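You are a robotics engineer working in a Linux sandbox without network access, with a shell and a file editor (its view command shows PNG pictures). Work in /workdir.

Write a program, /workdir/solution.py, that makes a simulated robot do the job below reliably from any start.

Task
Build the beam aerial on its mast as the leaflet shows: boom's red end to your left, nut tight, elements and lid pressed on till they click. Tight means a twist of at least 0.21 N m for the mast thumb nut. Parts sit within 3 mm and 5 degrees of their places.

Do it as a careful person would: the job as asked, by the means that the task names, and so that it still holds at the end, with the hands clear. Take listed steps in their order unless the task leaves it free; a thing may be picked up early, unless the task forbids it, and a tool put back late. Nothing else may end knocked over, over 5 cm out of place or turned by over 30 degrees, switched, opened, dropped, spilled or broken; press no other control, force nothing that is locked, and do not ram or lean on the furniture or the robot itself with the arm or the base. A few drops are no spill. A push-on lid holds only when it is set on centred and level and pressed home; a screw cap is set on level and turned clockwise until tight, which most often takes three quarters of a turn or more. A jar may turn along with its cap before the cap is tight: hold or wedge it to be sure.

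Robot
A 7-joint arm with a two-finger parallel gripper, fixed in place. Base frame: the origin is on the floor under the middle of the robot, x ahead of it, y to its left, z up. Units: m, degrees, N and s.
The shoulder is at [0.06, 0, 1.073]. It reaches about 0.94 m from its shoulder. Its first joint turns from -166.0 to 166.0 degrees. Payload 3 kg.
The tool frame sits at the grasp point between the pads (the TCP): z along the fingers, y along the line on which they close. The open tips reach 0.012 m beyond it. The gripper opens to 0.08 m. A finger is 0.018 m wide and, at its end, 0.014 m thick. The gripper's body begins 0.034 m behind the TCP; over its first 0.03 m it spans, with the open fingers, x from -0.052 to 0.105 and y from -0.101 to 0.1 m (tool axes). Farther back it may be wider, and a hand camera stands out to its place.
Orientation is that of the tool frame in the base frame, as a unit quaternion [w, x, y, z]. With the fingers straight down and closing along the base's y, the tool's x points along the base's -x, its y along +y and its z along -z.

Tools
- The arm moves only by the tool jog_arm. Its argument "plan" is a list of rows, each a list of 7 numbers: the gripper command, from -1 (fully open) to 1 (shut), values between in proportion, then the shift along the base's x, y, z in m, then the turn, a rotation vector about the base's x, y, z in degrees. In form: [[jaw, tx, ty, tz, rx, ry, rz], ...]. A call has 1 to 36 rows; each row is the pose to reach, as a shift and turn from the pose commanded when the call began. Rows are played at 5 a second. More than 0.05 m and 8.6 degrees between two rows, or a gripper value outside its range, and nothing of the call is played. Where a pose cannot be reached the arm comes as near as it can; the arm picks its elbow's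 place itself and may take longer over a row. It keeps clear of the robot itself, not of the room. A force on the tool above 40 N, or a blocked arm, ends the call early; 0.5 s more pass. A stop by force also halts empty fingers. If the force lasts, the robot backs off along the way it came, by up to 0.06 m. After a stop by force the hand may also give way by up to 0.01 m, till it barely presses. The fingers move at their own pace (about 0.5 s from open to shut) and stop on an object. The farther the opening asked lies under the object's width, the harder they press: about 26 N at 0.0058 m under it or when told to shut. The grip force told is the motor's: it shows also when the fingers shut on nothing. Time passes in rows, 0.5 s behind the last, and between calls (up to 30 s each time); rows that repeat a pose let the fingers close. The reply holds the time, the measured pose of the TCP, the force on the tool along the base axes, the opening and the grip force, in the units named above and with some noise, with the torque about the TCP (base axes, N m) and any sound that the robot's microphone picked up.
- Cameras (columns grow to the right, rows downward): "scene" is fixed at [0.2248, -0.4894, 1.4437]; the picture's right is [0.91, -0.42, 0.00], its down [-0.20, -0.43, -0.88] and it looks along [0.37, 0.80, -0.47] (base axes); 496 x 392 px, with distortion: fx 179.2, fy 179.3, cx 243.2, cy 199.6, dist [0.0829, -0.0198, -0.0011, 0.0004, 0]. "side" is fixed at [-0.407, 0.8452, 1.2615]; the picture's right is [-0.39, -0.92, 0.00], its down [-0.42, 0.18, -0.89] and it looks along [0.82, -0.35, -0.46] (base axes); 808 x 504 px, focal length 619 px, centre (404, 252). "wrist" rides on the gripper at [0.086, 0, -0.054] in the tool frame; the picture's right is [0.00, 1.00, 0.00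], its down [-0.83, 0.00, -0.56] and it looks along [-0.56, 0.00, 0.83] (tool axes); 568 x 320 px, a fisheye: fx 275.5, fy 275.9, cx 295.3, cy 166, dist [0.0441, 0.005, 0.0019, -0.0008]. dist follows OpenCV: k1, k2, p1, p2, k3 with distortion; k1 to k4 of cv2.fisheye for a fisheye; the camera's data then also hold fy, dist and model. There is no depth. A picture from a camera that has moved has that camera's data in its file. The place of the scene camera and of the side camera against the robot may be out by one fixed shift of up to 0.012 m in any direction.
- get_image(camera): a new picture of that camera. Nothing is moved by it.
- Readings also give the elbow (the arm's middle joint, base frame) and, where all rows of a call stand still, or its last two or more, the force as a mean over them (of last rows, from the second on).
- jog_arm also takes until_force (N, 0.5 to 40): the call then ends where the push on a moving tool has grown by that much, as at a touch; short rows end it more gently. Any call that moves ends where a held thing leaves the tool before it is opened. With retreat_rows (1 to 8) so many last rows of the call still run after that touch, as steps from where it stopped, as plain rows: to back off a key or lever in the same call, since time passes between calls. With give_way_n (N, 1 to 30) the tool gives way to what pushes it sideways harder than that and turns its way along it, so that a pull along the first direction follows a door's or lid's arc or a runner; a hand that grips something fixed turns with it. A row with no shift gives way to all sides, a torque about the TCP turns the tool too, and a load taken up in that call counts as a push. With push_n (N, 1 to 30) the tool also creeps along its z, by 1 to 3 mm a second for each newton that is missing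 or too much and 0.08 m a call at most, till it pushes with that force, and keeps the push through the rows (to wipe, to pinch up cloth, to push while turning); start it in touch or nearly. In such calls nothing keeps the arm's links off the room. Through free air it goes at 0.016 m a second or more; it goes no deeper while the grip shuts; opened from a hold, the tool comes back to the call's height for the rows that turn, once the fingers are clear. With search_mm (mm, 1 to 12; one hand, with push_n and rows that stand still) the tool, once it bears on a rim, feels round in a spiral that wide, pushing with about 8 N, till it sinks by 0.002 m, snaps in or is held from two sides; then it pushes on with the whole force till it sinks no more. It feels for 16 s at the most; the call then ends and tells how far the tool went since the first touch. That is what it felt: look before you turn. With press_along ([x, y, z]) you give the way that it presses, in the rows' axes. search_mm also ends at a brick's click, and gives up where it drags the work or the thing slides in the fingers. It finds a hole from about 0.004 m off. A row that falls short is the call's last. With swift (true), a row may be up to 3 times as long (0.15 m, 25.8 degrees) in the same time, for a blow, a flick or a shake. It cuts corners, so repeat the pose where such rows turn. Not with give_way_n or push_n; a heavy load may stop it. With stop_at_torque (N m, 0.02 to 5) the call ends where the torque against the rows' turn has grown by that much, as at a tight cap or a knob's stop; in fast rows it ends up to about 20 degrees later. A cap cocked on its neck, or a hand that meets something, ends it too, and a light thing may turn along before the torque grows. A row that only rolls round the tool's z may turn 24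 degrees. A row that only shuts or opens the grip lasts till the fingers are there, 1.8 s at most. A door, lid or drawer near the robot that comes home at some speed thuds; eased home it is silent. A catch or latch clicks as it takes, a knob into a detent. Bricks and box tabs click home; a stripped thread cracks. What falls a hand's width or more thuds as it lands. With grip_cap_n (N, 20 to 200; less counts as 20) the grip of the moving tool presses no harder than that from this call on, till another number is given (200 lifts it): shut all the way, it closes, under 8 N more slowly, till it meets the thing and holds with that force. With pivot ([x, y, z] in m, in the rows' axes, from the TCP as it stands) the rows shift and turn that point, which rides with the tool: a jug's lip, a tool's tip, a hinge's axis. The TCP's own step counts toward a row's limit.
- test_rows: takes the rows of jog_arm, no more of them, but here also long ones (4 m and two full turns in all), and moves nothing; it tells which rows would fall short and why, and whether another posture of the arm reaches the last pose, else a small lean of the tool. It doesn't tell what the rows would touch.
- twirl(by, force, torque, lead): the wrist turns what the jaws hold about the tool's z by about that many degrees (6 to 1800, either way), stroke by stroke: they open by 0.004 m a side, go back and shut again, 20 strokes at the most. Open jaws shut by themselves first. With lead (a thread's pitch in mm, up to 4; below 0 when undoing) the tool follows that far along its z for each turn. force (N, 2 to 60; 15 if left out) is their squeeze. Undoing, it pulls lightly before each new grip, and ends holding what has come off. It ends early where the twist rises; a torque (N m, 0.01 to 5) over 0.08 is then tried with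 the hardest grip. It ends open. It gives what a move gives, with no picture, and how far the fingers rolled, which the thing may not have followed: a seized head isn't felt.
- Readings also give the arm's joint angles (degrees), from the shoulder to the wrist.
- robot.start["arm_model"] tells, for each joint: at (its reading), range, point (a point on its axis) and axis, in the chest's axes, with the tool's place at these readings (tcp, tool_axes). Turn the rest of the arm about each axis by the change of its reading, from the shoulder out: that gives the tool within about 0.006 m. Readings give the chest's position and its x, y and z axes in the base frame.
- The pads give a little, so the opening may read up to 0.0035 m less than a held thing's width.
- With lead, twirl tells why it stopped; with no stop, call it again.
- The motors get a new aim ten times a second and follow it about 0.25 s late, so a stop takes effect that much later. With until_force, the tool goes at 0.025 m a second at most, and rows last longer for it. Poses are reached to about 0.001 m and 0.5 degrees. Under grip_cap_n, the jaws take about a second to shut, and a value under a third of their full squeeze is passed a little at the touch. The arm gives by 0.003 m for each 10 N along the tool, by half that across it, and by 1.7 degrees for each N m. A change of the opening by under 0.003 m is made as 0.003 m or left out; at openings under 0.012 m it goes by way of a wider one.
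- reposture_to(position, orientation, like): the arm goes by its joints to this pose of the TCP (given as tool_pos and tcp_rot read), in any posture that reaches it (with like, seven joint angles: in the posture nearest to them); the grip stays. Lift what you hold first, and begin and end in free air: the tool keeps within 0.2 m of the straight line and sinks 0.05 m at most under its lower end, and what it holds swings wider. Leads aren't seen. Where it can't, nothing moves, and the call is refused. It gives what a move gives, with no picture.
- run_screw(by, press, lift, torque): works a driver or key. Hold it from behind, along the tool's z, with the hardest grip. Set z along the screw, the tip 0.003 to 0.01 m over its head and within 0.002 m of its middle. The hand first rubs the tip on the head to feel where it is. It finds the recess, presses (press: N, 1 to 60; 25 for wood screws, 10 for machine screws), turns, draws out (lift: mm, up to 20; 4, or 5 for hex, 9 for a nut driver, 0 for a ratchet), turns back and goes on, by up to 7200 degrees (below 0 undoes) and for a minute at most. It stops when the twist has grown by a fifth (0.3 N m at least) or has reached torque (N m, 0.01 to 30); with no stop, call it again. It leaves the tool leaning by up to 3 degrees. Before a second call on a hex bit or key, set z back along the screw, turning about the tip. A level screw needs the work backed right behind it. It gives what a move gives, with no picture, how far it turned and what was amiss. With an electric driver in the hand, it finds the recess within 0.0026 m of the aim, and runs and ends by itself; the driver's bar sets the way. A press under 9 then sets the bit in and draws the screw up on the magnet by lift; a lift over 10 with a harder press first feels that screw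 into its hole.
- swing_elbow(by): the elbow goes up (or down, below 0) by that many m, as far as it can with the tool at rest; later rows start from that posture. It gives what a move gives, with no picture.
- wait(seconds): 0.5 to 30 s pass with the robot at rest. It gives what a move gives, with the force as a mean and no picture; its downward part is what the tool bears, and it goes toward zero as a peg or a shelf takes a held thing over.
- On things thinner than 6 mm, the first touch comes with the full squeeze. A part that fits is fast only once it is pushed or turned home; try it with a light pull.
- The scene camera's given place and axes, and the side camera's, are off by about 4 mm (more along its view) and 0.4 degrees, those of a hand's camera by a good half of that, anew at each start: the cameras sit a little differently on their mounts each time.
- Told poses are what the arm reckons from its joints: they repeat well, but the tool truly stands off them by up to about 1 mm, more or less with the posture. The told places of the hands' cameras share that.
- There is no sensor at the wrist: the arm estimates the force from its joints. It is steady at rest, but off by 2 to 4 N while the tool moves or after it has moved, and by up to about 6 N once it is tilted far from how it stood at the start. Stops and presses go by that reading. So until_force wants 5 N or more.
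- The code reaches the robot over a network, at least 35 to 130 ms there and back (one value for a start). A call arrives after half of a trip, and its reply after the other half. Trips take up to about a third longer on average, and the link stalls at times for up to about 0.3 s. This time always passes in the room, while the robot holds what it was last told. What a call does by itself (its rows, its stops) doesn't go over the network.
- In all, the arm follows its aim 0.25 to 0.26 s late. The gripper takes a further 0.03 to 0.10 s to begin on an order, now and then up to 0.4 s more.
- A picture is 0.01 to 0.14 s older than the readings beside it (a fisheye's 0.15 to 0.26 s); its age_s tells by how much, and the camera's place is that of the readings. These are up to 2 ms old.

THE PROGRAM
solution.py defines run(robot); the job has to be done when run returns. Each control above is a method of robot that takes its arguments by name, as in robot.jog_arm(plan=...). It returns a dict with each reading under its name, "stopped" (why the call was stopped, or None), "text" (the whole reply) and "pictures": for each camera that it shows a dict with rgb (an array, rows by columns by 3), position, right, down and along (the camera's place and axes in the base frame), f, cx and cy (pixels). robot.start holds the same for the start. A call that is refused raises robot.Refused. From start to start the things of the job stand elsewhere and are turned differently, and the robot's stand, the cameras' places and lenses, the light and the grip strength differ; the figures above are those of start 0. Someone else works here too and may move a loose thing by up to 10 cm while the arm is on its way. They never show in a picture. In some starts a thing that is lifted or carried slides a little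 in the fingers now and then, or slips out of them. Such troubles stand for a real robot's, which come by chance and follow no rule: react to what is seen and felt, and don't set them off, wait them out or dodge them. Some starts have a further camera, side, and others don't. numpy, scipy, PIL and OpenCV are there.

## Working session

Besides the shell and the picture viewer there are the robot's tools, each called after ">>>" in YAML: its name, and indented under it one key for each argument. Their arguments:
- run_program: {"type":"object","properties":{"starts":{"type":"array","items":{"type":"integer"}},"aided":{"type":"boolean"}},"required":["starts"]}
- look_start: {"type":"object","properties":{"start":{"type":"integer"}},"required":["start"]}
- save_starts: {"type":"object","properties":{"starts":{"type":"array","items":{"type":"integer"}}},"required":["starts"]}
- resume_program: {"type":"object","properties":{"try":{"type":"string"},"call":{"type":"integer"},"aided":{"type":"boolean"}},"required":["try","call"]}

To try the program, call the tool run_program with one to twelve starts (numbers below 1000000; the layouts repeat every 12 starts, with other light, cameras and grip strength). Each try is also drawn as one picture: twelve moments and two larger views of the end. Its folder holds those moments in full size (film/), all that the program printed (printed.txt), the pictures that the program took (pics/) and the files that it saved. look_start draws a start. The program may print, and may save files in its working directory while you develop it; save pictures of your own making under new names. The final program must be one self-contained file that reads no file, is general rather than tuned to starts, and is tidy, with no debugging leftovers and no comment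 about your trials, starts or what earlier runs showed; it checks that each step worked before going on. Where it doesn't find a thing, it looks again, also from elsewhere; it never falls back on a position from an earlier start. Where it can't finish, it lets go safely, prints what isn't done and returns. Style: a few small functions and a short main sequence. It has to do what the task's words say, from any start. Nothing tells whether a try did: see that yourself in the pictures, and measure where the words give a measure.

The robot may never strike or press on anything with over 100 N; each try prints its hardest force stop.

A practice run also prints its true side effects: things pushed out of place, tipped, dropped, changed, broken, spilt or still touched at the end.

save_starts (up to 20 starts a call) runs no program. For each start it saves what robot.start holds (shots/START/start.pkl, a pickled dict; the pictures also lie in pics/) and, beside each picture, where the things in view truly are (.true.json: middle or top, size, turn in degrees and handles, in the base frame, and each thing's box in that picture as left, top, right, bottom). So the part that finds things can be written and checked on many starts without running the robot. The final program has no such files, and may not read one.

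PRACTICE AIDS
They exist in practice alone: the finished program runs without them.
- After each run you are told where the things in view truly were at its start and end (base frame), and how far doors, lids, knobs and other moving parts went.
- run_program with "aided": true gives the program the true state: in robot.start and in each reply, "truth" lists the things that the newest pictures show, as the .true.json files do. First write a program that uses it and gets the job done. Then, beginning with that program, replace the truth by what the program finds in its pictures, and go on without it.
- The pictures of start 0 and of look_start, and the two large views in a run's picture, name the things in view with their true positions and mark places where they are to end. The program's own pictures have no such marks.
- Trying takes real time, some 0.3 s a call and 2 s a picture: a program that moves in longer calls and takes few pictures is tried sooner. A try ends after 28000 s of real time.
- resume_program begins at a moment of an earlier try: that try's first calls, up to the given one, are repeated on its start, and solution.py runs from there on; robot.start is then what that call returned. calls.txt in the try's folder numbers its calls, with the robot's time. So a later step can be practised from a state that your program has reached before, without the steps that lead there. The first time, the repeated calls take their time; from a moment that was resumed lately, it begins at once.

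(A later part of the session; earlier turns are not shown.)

```bash
cd /workdir && cp -r src v/src_041 && cat src/10_geometry.py src/20_pictures.py src/30_models.py
```

```text
"""Build the beam aerial on its mast: boom, thumb nut, eight elements, dipole lid.

Every thing is a small model of boxes and cylinders. The models are fitted to the
edges in the hand camera's pictures, and the same models serve to plan grips and
moves that keep clear of everything else.
"""
import collections
import contextlib
import functools
import itertools
from dataclasses import dataclass

import cv2
import numpy as np
from scipy import ndimage
from scipy.spatial import cKDTree
from scipy.spatial.transform import Rotation

MM = 0.001
TABLE = 0.74
UP = np.array([0.0, 0.0, 1.0])


class Trouble(Exception):
    """A step did not go as planned."""


# ---------------------------------------------------------------- poses

def pose(place=(0, 0, 0), axes=np.eye(3)):
    result = np.eye(4)
    result[:3, :3], result[:3, 3] = axes, place
    return result


def shift(x=0.0, y=0.0, z=0.0):
    return pose((x, y, z))


def turn(axis, degrees):
    i, j = {'x': (1, 2), 'y': (2, 0), 'z': (0, 1)}[axis]
    result = np.eye(4)
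    result[i, i] = result[j, j] = np.cos(np.radians(degrees))
    result[j, i] = np.sin(np.radians(degrees))
    result[i, j] = -result[j, i]
    return result


def inverse(frame):
    return pose(-frame[:3, 3] @ frame[:3, :3], frame[:3, :3].T)


def apply(frame, points):
    return np.asarray(points) @ frame[:3, :3].T + frame[:3, 3]


def twist(step):
    """The pose for a shift and a rotation vector (radians)."""
    return pose(step[:3], Rotation.from_rotvec(step[3:]).as_matrix())


def unit(vectors):
    return vectors / (np.linalg.norm(vectors, axis=-1, keepdims=True) + 1e-12)


def wrap(degrees):
    return (degrees + 180) % 360 - 180


def heading(vector):
    return np.degrees(np.arctan2(vector[1], vector[0]))


def gap(a, b):
    """Distance (m) and angle (degrees) between two poses."""
    cosine = (np.trace(a[:3, :3].T @ b[:3, :3]) - 1) / 2
    return np.linalg.norm(a[:3, 3] - b[:3, 3]), np.degrees(np.arccos(np.clip(cosine, -1, 1)))


# ---------------------------------------------------------------- shapes

@dataclass
class Solid:
    """A box, or a cylinder along its own z. Unless drawn, its edges are not looked for."""
    is_round: bool
    frame: np.ndarray
    half: np.ndarray
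    paint: str
    drawn: bool = True


def box(x, y, z, paint, frame=np.eye(4), drawn=True):
    """A box from its extents in mm; a single number stands for plus and minus that much."""
    ends = np.array([(-e, e) if np.isscalar(e) else sorted(e) for e in (x, y, z)]) * MM
    return Solid(False, frame @ pose(ends.mean(1)), (ends[:, 1] - ends[:, 0]) / 2, paint, drawn)


def bar(start, end, radius, paint, drawn=True):
    """A cylinder between two points, in mm."""
    start, end = np.array(start) * MM, np.array(end) * MM
    z = unit(end - start)
    x = unit(np.cross(z, np.eye(3)[np.argmin(abs(z))]))
    half = np.array([radius * MM, radius * MM, np.linalg.norm(end - start) / 2])
    return Solid(True, pose((start + end) / 2, np.array([x, np.cross(z, x), z]).T), half, paint, drawn)


def post(radius, low, high, paint, x=0, y=0, drawn=True):
    return bar((x, y, low), (x, y, high), radius, paint, drawn)


def spread(half, step):
    """Evenly spaced numbers within plus and minus half, ends included."""
    return np.linspace(-half, half, int(np.ceil(2 * half / step)) + 1)


def scattered(points, count):
    """So many of the points, as far apart as they can be."""
    chosen, distances = [0], np.inf
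    while len(chosen) < count:
        distances = np.minimum(distances, np.linalg.norm(points - points[chosen[-1]], axis=1))
        chosen.append(distances.argmax())
    return points[chosen]


class Shape:
    def __init__(self, solids, step=2 * MM):
        self.solids, self.step = solids, step
        self.is_round = np.array([s.is_round for s in solids])
        self.axes = np.array([s.frame[:3, :3] for s in solids])
        self.centres = np.array([s.frame[:3, 3] for s in solids])
        self.half = np.array([s.half for s in solids])
        self.patches = [apply(s.frame, self._skin(s, 2 * step)) for s in solids]
        self.skin = np.vstack(self.patches)
        self.middle, self.extent = (self.skin.min(0) + self.skin.max(0)) / 2, np.ptp(self.skin, axis=0) / 2
        self.radius = np.linalg.norm(self.skin - self.middle, axis=1).max()
        edges = [(apply(s.frame, at), *(v @ s.frame[:3, :3].T for v in vectors), np.full(len(at), i))
                 for i, s in enumerate(solids) if s.drawn for at, *vectors in self._edges(s, step)]
        self.edges = [np.concatenate(column) for column in zip(*edges)]

    @staticmethod
    def _skin(solid, step):
        """Points on the surface."""
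        x, y, z = (spread(h, step) for h in solid.half)
        grid = np.stack(np.meshgrid(x, y, z), -1).reshape(-1, 3)
        grid = grid[(abs(grid) > solid.half - 1e-9).any(1)]
        if solid.is_round:
            grid[:, :2] = unit(grid[:, :2]) * abs(grid[:, :2]).max(1, keepdims=True)
        return grid

    @staticmethod
    def _edges(solid, step):
        """Points on the sharp edges, with the edge's direction and the normals of its two faces."""
        eye = np.eye(3)
        if solid.is_round:
            angles = np.linspace(0, 2 * np.pi, max(8, int(2 * np.pi * solid.half[0] / step)), endpoint=False)
            out = np.stack([np.cos(angles), np.sin(angles), 0 * angles], 1)
            for side in (-1, 1):
                cap = 0 * out + side * eye[2]
                yield out * solid.half[0] + cap * solid.half[2], np.cross(eye[2], out), cap, out
            return
        for k, a, b in itertools.product(range(3), (-1, 1), (-1, 1)):
            along = spread(solid.half[k], step)
            along = (along[1:, None] + along[:-1, None]) / 2 * eye[k]
            first, second = 0 * along + a * eye[k - 1], 0 * along + b * eye[k - 2]
            yield along + (first + second) * solid.half, 0 * along + eye[k], first, second

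    def local(self, points):
        return np.matmul(points[None] - self.centres[:, None], self.axes)

    def distance(self, points):
        """Signed distance of each point from the shape."""
        local = self.local(points)
        local[self.is_round, :, 0] = np.hypot(local[self.is_round, :, 0], local[self.is_round, :, 1])
        local[self.is_round, :, 1] = 0
        over = abs(local) - self.half[:, None]
        return (np.linalg.norm(np.maximum(over, 0), axis=2) + np.minimum(over.max(2), 0)).min(0)

    def nearest(self, points, most=20 * MM):
        """The distance to the nearest of the points, up to so much."""
        return self.distance(points[(abs(points - self.middle) < self.extent + most).all(1)]).min(initial=most)

    def hides(self, eye, points, grow):
        """Whether the shape, grown by that much, stands between the eye and each point."""
        start = self.local(eye[None])
        ray = self.local(points) - start + 1e-12
        half = np.maximum(self.half + grow, 1e-5)[:, None]
        one, other = (-half - start) / ray, (half - start) / ray
        enter, leave = np.minimum(one, other).max(2), np.maximum(one, other).min(2)
        a, b = (ray[..., :2] ** 2).sum(2), (ray[..., :2] * start[..., :2]).sum(2)
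        square = b * b - a * ((start[..., :2] ** 2).sum(2) - half[..., 0] ** 2)
        root = np.sqrt(np.maximum(square, 0))
        enter = np.where(self.is_round[:, None], np.maximum(enter, (-b - root) / a), enter)
        leave = np.where(self.is_round[:, None], np.minimum(leave, (-b + root) / a), leave)
        return (np.maximum(enter, 0) < np.minimum(leave, 1)).any(0)

    def outline(self, eye):
        """The edges seen from the eye: points, directions, outward normals, solids, and whether each is a crease."""
        at, along, first, second, owner = self.edges
        faces = [((eye - at) * normal).sum(1) > 0 for normal in (first, second)]
        rows = [(at, along, first + second, owner, faces[0] & faces[1], faces[0] | faces[1])]
        for i in np.flatnonzero([s.is_round and s.drawn for s in self.solids]):
            radius, _, half = self.half[i]
            seen_from = (eye - self.centres[i]) @ self.axes[i]
            reach = np.hypot(*seen_from[:2])
            z = spread(half, self.step)
            z = (z[1:, None] + z[:-1, None]) / 2 * self.axes[i][:, 2]
            for side in (-1, 1) if reach > radius else ():
                angle = np.arctan2(seen_from[1], seen_from[0]) + side * np.arccos(radius / reach)
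                out = self.axes[i] @ (np.cos(angle), np.sin(angle), 0)
                rows.append((self.centres[i] + z + radius * out, 0 * z + self.axes[i][:, 2], 0 * z + out,
                             np.full(len(z), i), np.zeros(len(z), bool), np.ones(len(z), bool)))
        *columns, facing = (np.concatenate(column) for column in zip(*rows))
        columns = [column[facing] for column in columns]
        free = ~self.hides(eye, columns[0] + 0.1 * MM * columns[2], -0.02 * MM)
        return [column[free] for column in columns]


# ---------------------------------------------------------------- pictures

# Each colour as log(red/green), log(blue/green) and the mean logarithm, then how far each of them may stray.
PAINTS = {'black': (-0.07, 0.0, 3.6, 0.12, 0.15, 0.75), 'metal': (-0.04, -0.01, 5.3, 0.09, 0.1, 0.75),
          'paper': (-0.03, -0.06, 5.2, 0.07, 0.07, 0.7), 'white': (-0.06, -0.04, 5.2, 0.08, 0.09, 0.75),
          'grey': (-0.11, 0.04, 4.8, 0.07, 0.08, 0.6), 'red': (0.9, -0.1, 4.3, 0.42, 0.25, 1.3),
          'orange': (0.49, -0.68, 4.3, 0.18, 0.35, 1.3), 'yellow': (0.08, -1.2, 4.5, 0.14, 0.42, 1.3),
          'green': (-0.67, -0.58, 4.1, 0.34, 0.22, 1.3), 'blue': (-0.44, 0.6, 4.4, 0.26, 0.2, 1.3),
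          'purple': (0.3, 0.6, 4.4, 0.16, 0.34, 1.3), 'brass': (0.09, -0.62, 4.7, 0.14, 0.27, 1.0),
          'green mat': (-0.41, -0.15, 4.8, 0.13, 0.11, 0.9), 'tan mat': (0.04, -0.21, 4.9, 0.11, 0.1, 0.9),
          'blue mat': (-0.38, 0.27, 4.8, 0.13, 0.13, 0.9)}
MATS = {'green mat': -0.53, 'tan mat': 0.0, 'blue mat': 0.53}
MAT_WIDTH, BENCH_FRONT = 0.53, -0.31
BRIGHTEST = 250  # Above this a colour channel is clipped.


def likeness(tones, paint):
    """From 0 to 1, how much these tones look like the paint."""
    colour, stray = np.array(PAINTS[paint], np.float32).reshape(2, 3)
    return 1 / (1 + (((tones - colour) / stray) ** 2).sum(-1) ** 3)


class View:
    """One picture with its camera; a hand camera's comes with its mount and with the fingers that stand in it."""

    def __init__(self, picture, mount=np.eye(4), cast=0.0, blockers=()):
        self.told = pose(picture['position'], np.array([picture[k] for k in ('right', 'down', 'along')]).T)
        self.frame, self.blockers, self.likes = self.told @ mount, blockers, {}
        self.focal = np.array([picture['f'], picture.get('fy', picture['f'])])
        self.centre = np.array([picture['cx'], picture['cy']])
        self.is_fisheye = picture.get('model') == 'fisheye'
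        self.bend = np.array(picture.get('dist', (0, 0)))[:4 if self.is_fisheye else 2]
        self.rgb = picture['rgb'].astype(np.float32)
        logs = np.log(cv2.GaussianBlur(self.rgb, (0, 0), 0.7) + 8)
        self.tones = np.dstack([logs[..., 0] - logs[..., 1], logs[..., 2] - logs[..., 1], logs.mean(2)]) - np.float32(cast)
        pixels = np.dstack(np.meshgrid(*map(np.arange, self.rgb.shape[1::-1])))
        self.open = self.inside(pixels, 2).astype(np.float32) * (1 - self.cover(blockers, 15))

    @property
    def eye(self):
        return self.frame[:3, 3]

    def edges(self):
        """For each of eight slants, how clear an edge runs that way at each pixel."""
        dx, dy = (cv2.Sobel(self.rgb, -1, *order) / (self.rgb.mean(2, keepdims=True) + 40) for order in ((1, 0), (0, 1)))
        steps = (np.linalg.norm(dy * np.cos(a) - dx * np.sin(a), axis=2) for a in np.arange(8) * np.pi / 8)
        return [cv2.GaussianBlur(np.float32(step - 0.2).clip(0, 1), (0, 0), 1.2) for step in steps]

    def project(self, points):
        local = (points - self.eye) @ self.frame[:3, :3]
        aside = np.linalg.norm(local[..., :2], axis=-1, keepdims=True) + 1e-12
        angle = np.arctan2(aside, local[..., 2:])
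        radius = angle if self.is_fisheye else np.tan(np.minimum(angle, 1.1))
        bent = radius * (1 + sum(k * radius ** (2 * i + 2) for i, k in enumerate(self.bend)))
        return local[..., :2] / aside * bent * self.focal + self.centre

    def inside(self, pixels, border=6):
        size = np.array(self.rgb.shape[1::-1])
        in_circle = np.linalg.norm(pixels - self.centre, axis=-1) < 1.1 * self.focal[0]
        return ((pixels >= border) & (pixels < size - border)).all(-1) & (in_circle | (not self.is_fisheye))

    def like(self, paint):
        if paint not in self.likes:
            self.likes[paint] = likeness(self.tones, paint)
        return self.likes[paint]

    def cover(self, items, margin):
        """1 where these shapes stand in the picture, widened by the margin (pixels); else 0."""
        mask = np.zeros(self.rgb.shape[:2], np.uint8)
        for shape, frame in items:
            for patch in shape.patches:
                cv2.fillConvexPoly(mask, cv2.convexHull(self.project(apply(frame, patch)).round().astype(np.int32)), 1)
        return cv2.dilate(mask, np.ones((2 * margin + 1,) * 2, np.uint8))


def sample(image, pixels):
    """The image's values at a table of pixels (rows by columns by 2)."""
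    return cv2.remap(image, pixels.astype(np.float32), None, cv2.INTER_LINEAR, borderMode=cv2.BORDER_REPLICATE)


def grid(xs, ys, z):
    x, y = np.meshgrid(xs, ys)
    return np.stack([x, y, 0 * x + z], -1)


def locate_bench(views):
    """The bench's frame from its three mats: x to the right, y to the back, origin amid the tan mat.

    Also tells how clearly the worst of the three showed, from 0 to 1.
    """
    cell, count = 0.01, 261
    span = (np.arange(count) - count // 2) * cell
    points = grid(span, span, TABLE)
    maps, weights = 0.0, 1e-3
    for view in views:
        pixels = view.project(points)
        tones = sample(view.tones, pixels)
        weight = view.inside(pixels)[..., None] * view.focal[0] / 200 / ((points - view.eye) ** 2).sum(2, keepdims=True)
        like = np.dstack([np.exp(-((tones[..., :2] - PAINTS[mat][:2]) ** 2).sum(2) / 0.03) for mat in MATS])
        maps, weights = maps + weight * like * (tones[..., 2:] > 4.4), weights + weight
    maps = (maps / weights).astype(np.float32)
    best = (-np.inf,)
    for yaw in range(-180, 180, 2):
        level = grid(span, span, 0)
        turned = sample(maps, apply(turn('z', yaw), level)[..., :2] / cell + count // 2)
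        strips = cv2.blur(turned, (round(MAT_WIDTH / cell), 25))

        def strip(mat, x, y):
            return np.roll(strips[..., mat], (-round(y / cell), -round(x / cell)), (0, 1))

        own = [strip(i, x, BENCH_FRONT + 0.125) for i, x in enumerate(MATS.values())]
        beyond = [strip(i, x, BENCH_FRONT - 0.125) for i, x in enumerate(MATS.values())]
        score = sum(own) + own[1] - sum(beyond)
        spot = np.unravel_index(score.argmax(), score.shape)
        if score[spot] > best[0]:
            best = score[spot], turn('z', yaw) @ shift(*level[spot][:2], TABLE), min(o[spot] for o in own)
    return best[1:]


# ---------------------------------------------------------------- models (mm)

SIDES = (-1, 1)


def legs(length, paint):
    return [box(length, (s * 7.9, s * 12.3), (0, 11.2), paint) for s in SIDES]


def element_shape(paint, length):
    """A saddle that straddles the boom (which runs along x), with its rod and its peg."""
    rod = bar((0, -length / 2, 18.8), (0, length / 2, 18.8), 1.8, 'brass')
    return Shape([box(9.8, 12.3, (11.2, 24.4), paint), *legs(9.8, paint), rod, post(2.2, 3, 11.3, None, drawn=False)])


def dipole_shape():
    bend = [(9 * np.cos(a), 48.7 + 9 * np.sin(a)) for a in np.linspace(0, np.pi, 5)]
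    solids = [box(15.8, 18.9, (11.2, 24.9), 'black'), box(13, 16.1, (24.9, 31.4), 'black'), *legs(15.8, 'black')]
    for s in SIDES:
        solids += [post(1.9, 31.4, 33.6, None, y=8 * s), bar((9 * s, -48.7, 18.7), (9 * s, 48.7, 18.7), 1.8, 'brass')]
        solids += [bar((a[0], s * a[1], 18.7), (b[0], s * b[1], 18.7), 1.8, 'brass', drawn=False)
                   for a, b in zip(bend, bend[1:])]
    return Shape(solids)


def mast_shape():
    walls = [box(16, (s * 8.5, s * 13), (59.3, 71), 'black') for s in SIDES]
    return Shape([post(36, 0, 5.2, 'black'), post(9.8, 5.2, 51, None), box(16, 13, (51, 59.3), 'black'),
                  *walls, post(2.7, 59.3, 85.8, None)])


@functools.cache
def finger_shape(face):
    """In the tool frame, with the pads that many mm from the middle."""
    pads = [box(9, (s * face, s * (face + 14)), (-8, 12), None) for s in SIDES]
    return Shape(pads + [box(10, (s * (face + 3), s * (face + out)), span, None)
                         for s in SIDES for out, span in ((19, (-14, -7)), (26, (-34, -14)))], step=10 * MM)


def fingers(opening):
    return finger_shape(round(opening / 2 / MM, 1))


PALM = Shape([box(24, 102, (-46, -34), None), box(32, 102, (-130, -46), None), box((-52, -29), 17, (-84, -44), None),
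              box((0, 70), (-95, 0), (-155, -110), None), post(48, -270, -105, None),
              box(15, 14, 12, None, shift(0.0915, 0, -0.066) @ turn('y', -34)), bar((85, 0, -72), (30, 0, -93), 8, None)],
             step=15 * MM)
HOLES = {'white': -178, 'black': -132, 'red': -86, 'orange': -42, 'yellow': 42, 'green': 88, 'blue': 134, 'purple': 180}
ROD_LENGTHS = {'white': 124, 'red': 106, 'orange': 103, 'yellow': 100, 'green': 97, 'blue': 94, 'purple': 91}


def boom_shape():
    """x runs from the red end through the hole for the mast's stud."""
    holes = [post(3.3 if x == 0 else 2.6, -0.01, 14.71, None, x=x) for x in (0, *HOLES.values())]
    return Shape([box((-194, 194.3), 7.6, (0, 14.7), 'metal'), box((-203.8, -194), 7.7, (0, 14.7), 'red'), *holes])


def nut_shape():
    return Shape([post(13.6, 3.7, 13.7, 'black'), post(7.8, 0, 3.7, 'black'), post(3.3, -0.01, 13.71, None)])


def lid_shape():
    return Shape([box(15.8, 18.8, (0, 12.6), 'grey'), box(13.7, 16.7, (-0.01, 1), None)])


def leaflet_shape():
    """The sheet leans back on its stand; seen from the front, the strip behind its foot has the colour of paper."""
    return Shape([box(210, (0, 2), (0, 297), None, turn('x', -28)), box(205, (3, 40), (0, 1), 'paper', drawn=False),
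                  box(190, (40, 170), (0, 1), None, drawn=False)], step=5 * MM)


def colour_probes(shape, rest, count=18):
    """For each paint: points within the resting shape, which must show it, and points beside it, which must not."""
    rng, probes = np.random.default_rng(0), {}
    for paint in dict.fromkeys(s.paint for s in shape.solids if s.paint):
        within = np.vstack([apply(s.frame, rng.uniform(-1, 1, (int(1e5 * np.prod(np.sort(s.half)[1:]) ** 0.75), 3))
                                  * np.maximum(s.half * (0.8 if s.is_round else 1) - 2 * MM, 0))
                            for s in shape.solids if s.paint == paint])
        if paint == 'brass':
            within = within[Shape([s for s in shape.solids if s.paint != paint]).distance(within) > 5 * MM]
        within = apply(rest, rng.permutation(within)[:300])
        beside = np.tile(within, (8, 1)) + rng.normal(0, 16 * MM, (8 * len(within), 3)) * (1, 1, 0)
        beside = beside[abs(shape.distance(apply(inverse(rest), beside)) - 7 * MM) < 3 * MM]
        probes[paint] = scattered(within, count), scattered(beside, count)
    return probes


class Thing:
    """A model, the ways it can lie on the table, its seat on its host, and its pose (None while it is not found).

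    It is looked for at the given heights (mm) over the table.
    Tries are the tool's poses with which the hand has gone for it so far; way_back is the move that undoes its mounting.
    It is doubted when the way it fitted, or did not fit, hints that it is upside down.
    """

    def __init__(self, name, shape, rolls=(), symmetry=180, host=None, seat=(0, 0, 0), sink=0, heights=(0,)):
        self.name, self.shape, self.symmetry = name, shape, symmetry
        self.host, self.offset, self.sink = host, pose(np.array(seat) * MM), sink * MM
        turns = [np.eye(4)] + [turn(*roll) for roll in rolls]
        self.rests = [shift(z=-apply(t, shape.skin)[:, 2].min()) @ t for t in turns]
        lies = [shift(z=height * MM) @ rest for height in heights for rest in self.rests]
        self.probes = [(lie, colour_probes(shape, lie)) for lie in lies]
        self.pose, self.is_loose = None, host is not None
        self.times_moved, self.tries, self.way_back, self.is_doubted = 0, [], None, False

    @property
    def seat(self):
        """Where it will be, or is, in the aerial."""
        return self.host.seat @ self.offset if self.is_loose else self.pose

    @property
    def rest(self):
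        """The number of the way it lies."""
        return int(np.argmax([rest[2, :3] @ self.pose[2, :3] for rest in self.rests]))

    def is_propped(self, frame):
        """Whether it is off the table in that pose."""
        return apply(frame, self.shape.skin)[:, 2].mean() > TABLE + 11 * MM and self.name == 'boom'


def make_things():
    """All that has a model; the parts stand in the leaflet's order."""
    tumbles = ('y', 90), ('y', 180)
    mast = Thing('mast', mast_shape())
    boom = Thing('boom', boom_shape(), [('x', 90)], 360, mast, (0, 0, 59.7), heights=(0, 20, 60))
    nut = Thing('nut', nut_shape(), tumbles, 0, boom, (0, 0, 15), sink=1)
    models = {paint: (element_shape(paint, length), tumbles) for paint, length in ROD_LENGTHS.items()}
    models['black'] = dipole_shape(), (('y', 90), ('y', 115), ('y', 169))
    elements = {paint: Thing(paint, *models[paint], 180, boom, (x, 0, 4.3), sink=11) for paint, x in HOLES.items()}
    lid = Thing('lid', lid_shape(), [*tumbles, ('x', 90)], 180, elements['black'], (0, 0, 25.5))
    things = mast, Thing('leaflet', leaflet_shape(), symmetry=360), boom, nut, *elements.values(), lid
    return {thing.name: thing for thing in things}
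```

```bash
cd /workdir && cat src/40_fit.py src/45_find.py src/50_arm.py
```

```text
# ---------------------------------------------------------------- fitting models to edges

FLAT = np.array([20 * MM, 20 * MM, 1e-6, 1e-6, 1e-6, 0.3])
PROPPED = np.array([20 * MM, 20 * MM, 20 * MM, 0.2, 0.2, 0.3])


def seen_outline(view, shape, frame, blockers):
    """The shape's outline in its own frame, as far as the view shows it."""
    outline = shape.outline(apply(inverse(frame), view.eye))
    points = apply(frame, outline[0])
    shown = view.inside(view.project(points))
    for other, where in (*blockers, *view.blockers):
        if shown.any() and not (other is shape):
            back = inverse(where)
            shown[shown] = ~other.hides(apply(back, view.eye), apply(back, points[shown]), 0)
    return [column[shown] for column in outline]


def match_edges(view, frame, outline, reach):
    """For each outline point: its place, how its pixel follows it, the way to the picture's edge, and a weight."""
    at, along, out, _, crease = outline
    points = apply(frame, at)
    pixels = view.project(points)
    slopes = np.stack([view.project(points + 1e-5 * axis) - pixels for axis in np.eye(3)], 2) / 1e-5
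    tangent = unit(np.einsum('nij,nj->ni', slopes, along @ frame[:3, :3].T))
    normal = tangent[:, ::-1] * (1, -1)
    steps = np.arange(-reach - 1.5, reach + 1.6, 0.5)
    line = pixels[:, None] + steps[:, None] * normal[:, None]
    profile = sum(sample(view.rgb, line + k * tangent[:, None]) for k in (-1, 0, 1)) / 3
    contrast = np.linalg.norm(profile[:, 4:] - profile[:, :-4], axis=2) / (profile[:, 2:-2].mean(2) + 40)
    peak, steps = contrast[:, 1:-1], steps[3:-3]
    merit = np.minimum(peak, 0.3 + 0.1 * peak) * (peak >= contrast[:, 2:]) * (peak > contrast[:, :-2])
    best = np.arange(len(at)), (merit * np.exp(-1.4 * (steps / reach) ** 2)).argmax(1)
    light = profile ** 2.2
    rise = np.log(np.linalg.norm(light[:, 4:] - light[:, :-4], axis=2) + 1)
    before, middle, after = (rise[best[0], best[1] + k] for k in range(3))
    fine = np.clip((after - before) / np.maximum(2 * middle - before - after, 0.02) / 4, -0.9, 0.9)
    weight = np.clip((peak[best] - 0.05) / 0.25, 0, 1) * (merit[best] > 0) * np.where(crease, 0.4, 1)
    return points, np.einsum('ni,nij->nj', normal, slopes), steps[best[1]] + fine, weight


def normal_equations(view, frame, outline, reach):
    """For a step of the thing (about its origin, base axes) and one of the camera (its own axes)."""
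    points, slopes, offsets, weights = match_edges(view, frame, outline, reach)
    axes = view.frame[:3, :3]
    rows = np.hstack([slopes, np.cross(points - frame[:3, 3], slopes),
                      -slopes @ axes, -np.cross(points - view.eye, slopes) @ axes, offsets[:, None]])
    return rows.T @ (rows * (weights / (1 + (offsets / (0.35 * reach)) ** 2))[:, None])


def nudged(frame, step):
    return pose(frame[:3, 3] + step[:3], twist(step)[:3, :3] @ frame[:3, :3])


def fit(shape, frame, views, blockers=(), freedom=FLAT, axes=np.eye(3), reach=6):
    """The pose that lays the shape's outline on the pictures' edges; freedom (in those axes) holds it near the given one."""
    total, both = np.zeros(6), np.kron(np.eye(2), axes)
    stiffness = both @ np.diag(4 / np.square(freedom)) @ both.T
    for i, reach in enumerate(np.round(2 * np.geomspace(reach, 1.5, 8)) / 2):
        now = nudged(frame, total)
        if i % 4 == 0:
            outlines = [(view, seen_outline(view, shape, now, blockers)) for view in views]
        sums = sum((normal_equations(view, now, o, reach) for view, o in outlines if len(o[0])), np.zeros((13, 13)))
        total += np.linalg.solve(sums[:6, :6] + stiffness, sums[:6, 12] - stiffness @ total)
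    return nudged(frame, total)


def scan(shape, frame, view, blockers, axes):
    """The two poses nearby that meet most edges: shifted along the first two axes, turned about the third."""
    at, along, *_ = seen_outline(view, shape, frame, blockers)
    if not len(at):
        return []
    points, middle = apply(frame, at), apply(frame, shape.middle)
    tangent = view.project(apply(frame, at + 1e-4 * along)) - view.project(points)
    slants = np.round(np.arctan2(tangent[:, 1], tangent[:, 0]) * 8 / np.pi).astype(int) % 8
    shifts, found = grid(*[spread(12 * MM, 1.5 * MM)] * 2, 0).reshape(-1, 3) @ axes.T, []
    for angle in spread(min(0.2, 12 * MM / shape.radius), 2 * MM / shape.radius):
        turned = pose(middle) @ twist(np.r_[0, 0, 0, angle * axes[:, 2]]) @ pose(-middle)
        pixels = view.project(apply(turned, points) + shifts[:, None])
        scores = sum(sample(view.edges[slant], pixels[:, slants == slant]).sum(1) for slant in set(slants))
        found.append((scores.max(), pose(shifts[scores.argmax()]) @ turned @ frame))
    return [start for _, start in sorted(found, key=lambda start: -start[0])[:2]]


def calibrate(things, views):
    """The hand camera's true place against the told one, from the same things seen from many places."""
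    mount = inverse(views[0].told) @ views[0].frame
    blockers = [(thing.shape, thing.pose) for thing in things]
    outlines = [[seen_outline(view, thing.shape, thing.pose, blockers) for view in views] for thing in things]
    for reach in (5, 4, 3, 3, 2, 2, 1.5, 1.5):
        size = 6 * len(things) + 7
        sums = np.diag(np.r_[np.tile(1 / FLAT ** 2, len(things)), [1e5] * 3, [1e4] * 3, 0])
        for i, thing in enumerate(things):
            own = np.ix_(*[np.r_[6 * i:6 * i + 6, size - 7:size]] * 2)
            for view, outline in zip(views, outlines[i]):
                sums[own] += normal_equations(view, thing.pose, outline, reach) if len(outline[0]) else 0
        *steps, camera = np.linalg.solve(sums[:-1, :-1], sums[:-1, -1]).reshape(-1, 6)
        mount = mount @ twist(camera)
        for thing, step in zip(things, steps):
            thing.pose = nudged(thing.pose, step)
        for view in views:
            view.frame = view.told @ mount
    return mount


# ---------------------------------------------------------------- finding things

CELL = 3 * MM


def edge_support(shape, frame, views, blockers=()):
    """The share of the outline that lies on edges in the pictures, and how many points of it they show."""
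    hits = count = 0.0
    for view in views:
        outline = seen_outline(view, shape, frame, blockers)
        if len(outline[0]):
            _, _, offsets, weights = match_edges(view, frame, outline, 3)
            hits += (weights * np.exp(-offsets ** 2 / 1.5)).sum()
            count += np.where(outline[4], 0.4, 1).sum()
    return hits / max(count, 1), count


class ColourField:
    """How much each cell above a part of the bench looks like a paint, in the views where no known thing hides it."""

    def __init__(self, views, frame, half_x, half_y, known):
        self.views, self.frame, self.pixels, self.layers = views, frame, {}, {}
        self.open = [view.open * (1 - view.cover(known, 1)) for view in views]
        self.xs, self.ys = (CELL * np.arange(-(h // CELL), h // CELL + 1) for h in (half_x, half_y))
        self.pad = 80

    def layer(self, paint, level):
        if level not in self.pixels:
            points = apply(self.frame, grid(self.xs, self.ys, level * CELL))
            self.pixels[level] = [view.project(points).astype(np.float32) for view in self.views]
        if (paint, level) not in self.layers:
            weights = [sample(mask, pixels) for mask, pixels in zip(self.open, self.pixels[level])]
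            likes = [sample(view.like(paint), pixels) for view, pixels in zip(self.views, self.pixels[level])]
            mean = sum(w * like for w, like in zip(weights, likes)) / (sum(weights) + 0.2)
            self.layers[paint, level] = np.pad(mean, self.pad)
        return self.layers[paint, level]

    def mean(self, paint, points):
        """For each cell, the mean over the points, taken as offsets from it."""
        total = np.zeros((len(self.ys), len(self.xs)), np.float32)
        for x, y, level in (points / CELL).round().astype(int):
            total += self.layer(paint, level)[self.pad + y:, self.pad + x:][:len(self.ys), :len(self.xs)]
        return total / len(points)

    def match(self, probes, yaw):
        """For each cell, how well the colours suit a thing that lies there with that yaw."""
        first, *more = (self.mean(paint, apply(turn('z', yaw), within)) - self.mean(paint, apply(turn('z', yaw), beside))
                        for paint, (within, beside) in probes.items())
        return first * (0.6 + 0.5 * more[0]) if more else first

    def guesses(self, thing, rest, probes):
        """Poses of the thing lying that way, with their scores: the four likeliest places, each with its likely yaws."""
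        period = max(1, thing.symmetry) if abs(rest[2, 2]) > 0.99 else 360
        yaws = np.arange(0, period, np.degrees(1.5 * CELL / thing.shape.radius))
        scores = np.array([self.match(probes, yaw) for yaw in yaws])
        for _ in range(4):
            peak, (_, row, column) = scores.max(), np.unravel_index(scores.argmax(), scores.shape)
            rows, columns = (slice(max(0, i - 10), i + 11) for i in (row, column))
            near = scores[:, rows, columns]
            while near.max() > max(0.12, 0.8 * peak):
                i, y, x = np.unravel_index(near.argmax(), near.shape)
                yield near.max(), self.frame @ shift(self.xs[columns][x], self.ys[rows][y]) @ turn('z', yaws[i]) @ rest
                near[abs((yaws - yaws[i] + period / 2) % period - period / 2) < 50] = 0
            near[:] = 0


Reading = collections.namedtuple('Reading', 'merit evidence score middle frame')


def find(thing, field, others):
    """The thing's best pose in the field, with a merit from 0 to 1. Rival readings of one place get a second fit."""
    def read(score, start):
        frame = fit(thing.shape, start, field.views, others, reach=24 if thing.name == 'leaflet' else 6)
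        prior = 0.95 if frame[2, 2] < 0.9 else 0.85 if thing.is_doubted else 1
        if thing.name == 'boom':  # It may lie across other parts, and only its holes tell its top from its side.
            propped = fit(thing.shape, frame, field.views, others, PROPPED, reach=8)
            frame, prior = propped if thing.is_propped(propped) else frame, 0.99 if frame[2, 2] < 0.9 else prior
        middle = apply(frame, thing.shape.middle)
        is_free = all(shape.distance(apply(inverse(where), middle[None]))[0] > 5 * MM for shape, where in others)
        share, count = edge_support(thing.shape, frame, field.views, others)
        share *= is_free * prior * count / (count + 20)
        return Reading(share * min(1, 0.4 + score), (share - 0.4) * count, score, middle, frame)

    guesses = [guess for way in thing.probes for guess in field.guesses(thing, *way)]
    if not guesses:
        return 0.0, None
    least = 0.55 * max(score for score, _ in guesses)
    readings = [read(score, start) for score, start in guesses if score > least]
    best = max(readings, key=lambda r: r.merit)
    rivals = [r for r in readings if np.linalg.norm(r.middle - best.middle) < 0.02]
    rivals += [read(r.score, pose((best.middle - r.middle) * (1, 1, 0)) @ r.frame) for r in rivals if r is not best]
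    merit = max(r.merit for r in rivals)
    return merit, max((r for r in rivals if r.merit >= 0.8 * merit), key=lambda r: r.evidence).frame


def survey_heights(views, bench, items):
    """Points on all that stands about and has no model: whatever space no view has looked through to a bare mat."""
    step, top = 5 * MM, 0.11
    xs, ys = np.arange(-0.56, 0.56, step), np.arange(BENCH_FRONT - 0.2, 0.45, step)
    floor = grid(xs, ys, 0)
    levels = np.arange(0, top, step)
    free = np.zeros((len(levels), *floor.shape[:2]), bool)
    for view in views:
        pixels = view.project(apply(bench, floor))
        known = sample(view.cover(items, 5).astype(np.float32), pixels) > 0.5
        bare = sum(sample(view.like(mat), pixels) * (abs(xs - x) < MAT_WIDTH / 2 + 0.04) for mat, x in MATS.items()) > 0.3
        clear = (bare | known | (floor[..., 1] < BENCH_FRONT + 0.03)) & (sample(view.open, pixels) > 0.5)
        clear = cv2.morphologyEx(clear.astype(np.uint8), cv2.MORPH_OPEN, np.ones((3, 3), np.uint8))
        eye = apply(inverse(bench), view.eye)
        for i, z in enumerate(levels[levels < eye[2] - 0.05]):
            through = eye[:2] + (floor[..., :2] - eye[:2]) * eye[2] / (eye[2] - z)
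            free[i] |= cv2.remap(clear, ((through - (xs[0], ys[0])) / step).astype(np.float32), None, cv2.INTER_NEAREST) > 0
    solid = ~np.logical_or.accumulate(free) & (floor[..., 1] > BENCH_FRONT + 0.03)
    solid &= cv2.morphologyEx(solid[0].astype(np.uint8), cv2.MORPH_OPEN, np.ones((2, 2), np.uint8)) > 0
    solid = ndimage.binary_dilation(solid & (abs(xs) < 0.5) & (floor[..., 1] < 0.25), np.ones((1, 3, 3)))[1::2, ::2, ::2]
    level, row, column = 2 * np.array(np.nonzero(solid & ~ndimage.binary_erosion(solid)))
    return apply(bench, np.c_[xs[column], ys[row], levels[level] + 2 * step])


# ---------------------------------------------------------------- the arm

SHOULDER = np.array([0.06, 0.0, 1.073])
UPPER_ARM, FOREARM, FOREARM_DIP = 0.3266, 0.3928, np.radians(12.1)
DOWN = pose(axes=np.diag([-1.0, 1.0, -1.0]))
CAMERA = shift(0.086, 0, -0.054) @ turn('y', -34.2)
STILL = (0,) * 6


def attitude(yaw, tilt):
    """The tool with its camera looking along that heading; a tilt above 0 raises the camera."""
    return turn('z', yaw) @ DOWN @ turn('y', tilt)


def posture(tool):
    """With the elbow up: the wrist's place, the last joint's angle, and the slack (below 0: out of reach)."""
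    x, y, z, place = tool[:3].T
    flange = place - 0.2069 * z - SHOULDER
    crank = unit(flange * (1, 1, 0))
    for _ in range(4):
        span = flange - 0.088 * crank
        reach, ahead = np.linalg.norm(span), unit(span * (1, 1, 0))
        corner = np.arccos(min(1, (FOREARM ** 2 + reach ** 2 - UPPER_ARM ** 2) / (2 * FOREARM * reach)))
        pitch = np.arcsin(span[2] / reach) - corner - FOREARM_DIP
        forearm, back = ahead * np.cos(pitch) + UP * np.sin(pitch), UP * np.cos(pitch) - ahead * np.sin(pitch)
        crank = forearm + max(0, 0.2 + back @ z) * back
        crank = unit(crank - (crank @ z) * z)
    roll = wrap(np.degrees(np.arctan2(crank @ y, -crank @ x)) + 45) - 45
    bend = np.degrees(np.arctan2(-back @ z, forearm @ z))
    sway = np.degrees(np.arcsin(abs(ahead[0] * z[1] - ahead[1] * z[0])))
    ease = np.interp(bend - 0.3 * sway, (-44, -24, -6, 32), (-1, 0, 0.1, 2))
    slack = min((0.714 - reach) / 0.045, (reach - 0.26) / 0.04, ease, (156 - abs(roll + 45)) / 20)
    return SHOULDER + span, roll, slack


def within_reach(tool):
    """The pose, drawn in towards the shoulder as far as the arm needs."""
    inward = 0.01 * unit((SHOULDER - tool[:3, 3]) * (1, 1, 0))
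    return next((p for p in (pose(i * inward) @ tool for i in range(25)) if posture(p)[2] > 0.15), tool)


def between(start, end, step, angle):
    """Poses along a straight move, turning the way round that the last joint can go."""
    (wrist_a, roll_a, _), (wrist_b, roll_b, _) = posture(start), posture(end)
    yaw = wrap(heading(wrist_b - SHOULDER) - heading(wrist_a - SHOULDER)) - (roll_b - roll_a)
    plain = heading(end[:3, 1]) - heading(start[:3, 1])
    yaw += wrap(plain - yaw)
    lean = Rotation.from_matrix((inverse(start) @ turn('z', -yaw) @ end)[:3, :3]).as_rotvec()
    way = end[:3, 3] - start[:3, 3]
    count = int(np.ceil(max(np.linalg.norm(way) / step, (abs(yaw) + np.degrees(np.linalg.norm(lean))) / angle, 1)))
    return [pose(start[:3, 3] + f * way, (turn('z', f * yaw) @ start @ twist([0, 0, 0, *(f * lean)]))[:3, :3])
            for f in np.arange(1, count + 1) / count]


class Arm:
    """The robot's controls, with the tool's last pose and the opening that the jaws are told."""

    def __init__(self, robot):
        self.robot, self.opening, self.clicks = robot, 0.08, 0
        self.note(robot.start)

    def note(self, reply):
        self.reply, self.stopped = reply, reply.get('stopped')
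        self.tool = pose(reply['tool_pos'], Rotation.from_quat(np.roll(reply['tcp_rot'], -1)).as_matrix())
        self.clicks += any(sound in reply.get('heard', '') for sound in ('snap', 'click'))

    def jog(self, *steps, **options):
        jaw = float(np.clip(1 - self.opening / 0.04, -1, 1))
        self.note(self.robot.jog_arm(plan=[[jaw, *map(float, step)] for step in steps], **options))
        if 'left the tool' in (self.stopped or ''):
            raise Trouble('the part slipped out of the fingers')

    def move(self, *goals, step=0.04, **options):
        """Go through these poses in straight lines; tells whether nothing stopped the arm."""
        path = [self.tool]
        for goal in goals:
            path += between(path[-1], goal, step, 7)
        while len(path) > 1:
            count = next((i for i, p in enumerate(path) if i > 36 or gap(p, self.tool)[1] > 150), len(path))
            self.jog(*((*(p[:3, 3] - self.tool[:3, 3]),
                        *Rotation.from_matrix(p[:3, :3] @ self.tool[:3, :3].T).as_rotvec(degrees=True))
                       for p in path[1:count]), **options)
            if self.stopped:
                return False
            path = path[count - 1:]
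        return True

    def feel_to(self, goal, force):
        """Go there unless something is touched. The force reading wavers, so one early stop is not believed."""
        return any(self.move(goal, step=0.005, until_force=force) or gap(self.tool, goal)[0] < 2.5 * MM for _ in range(2))

    def set_jaws(self, opening):
        self.opening = opening
        self.jog(STILL, STILL)

    def settle(self):
        self.note(self.robot.wait(seconds=0.5))
```

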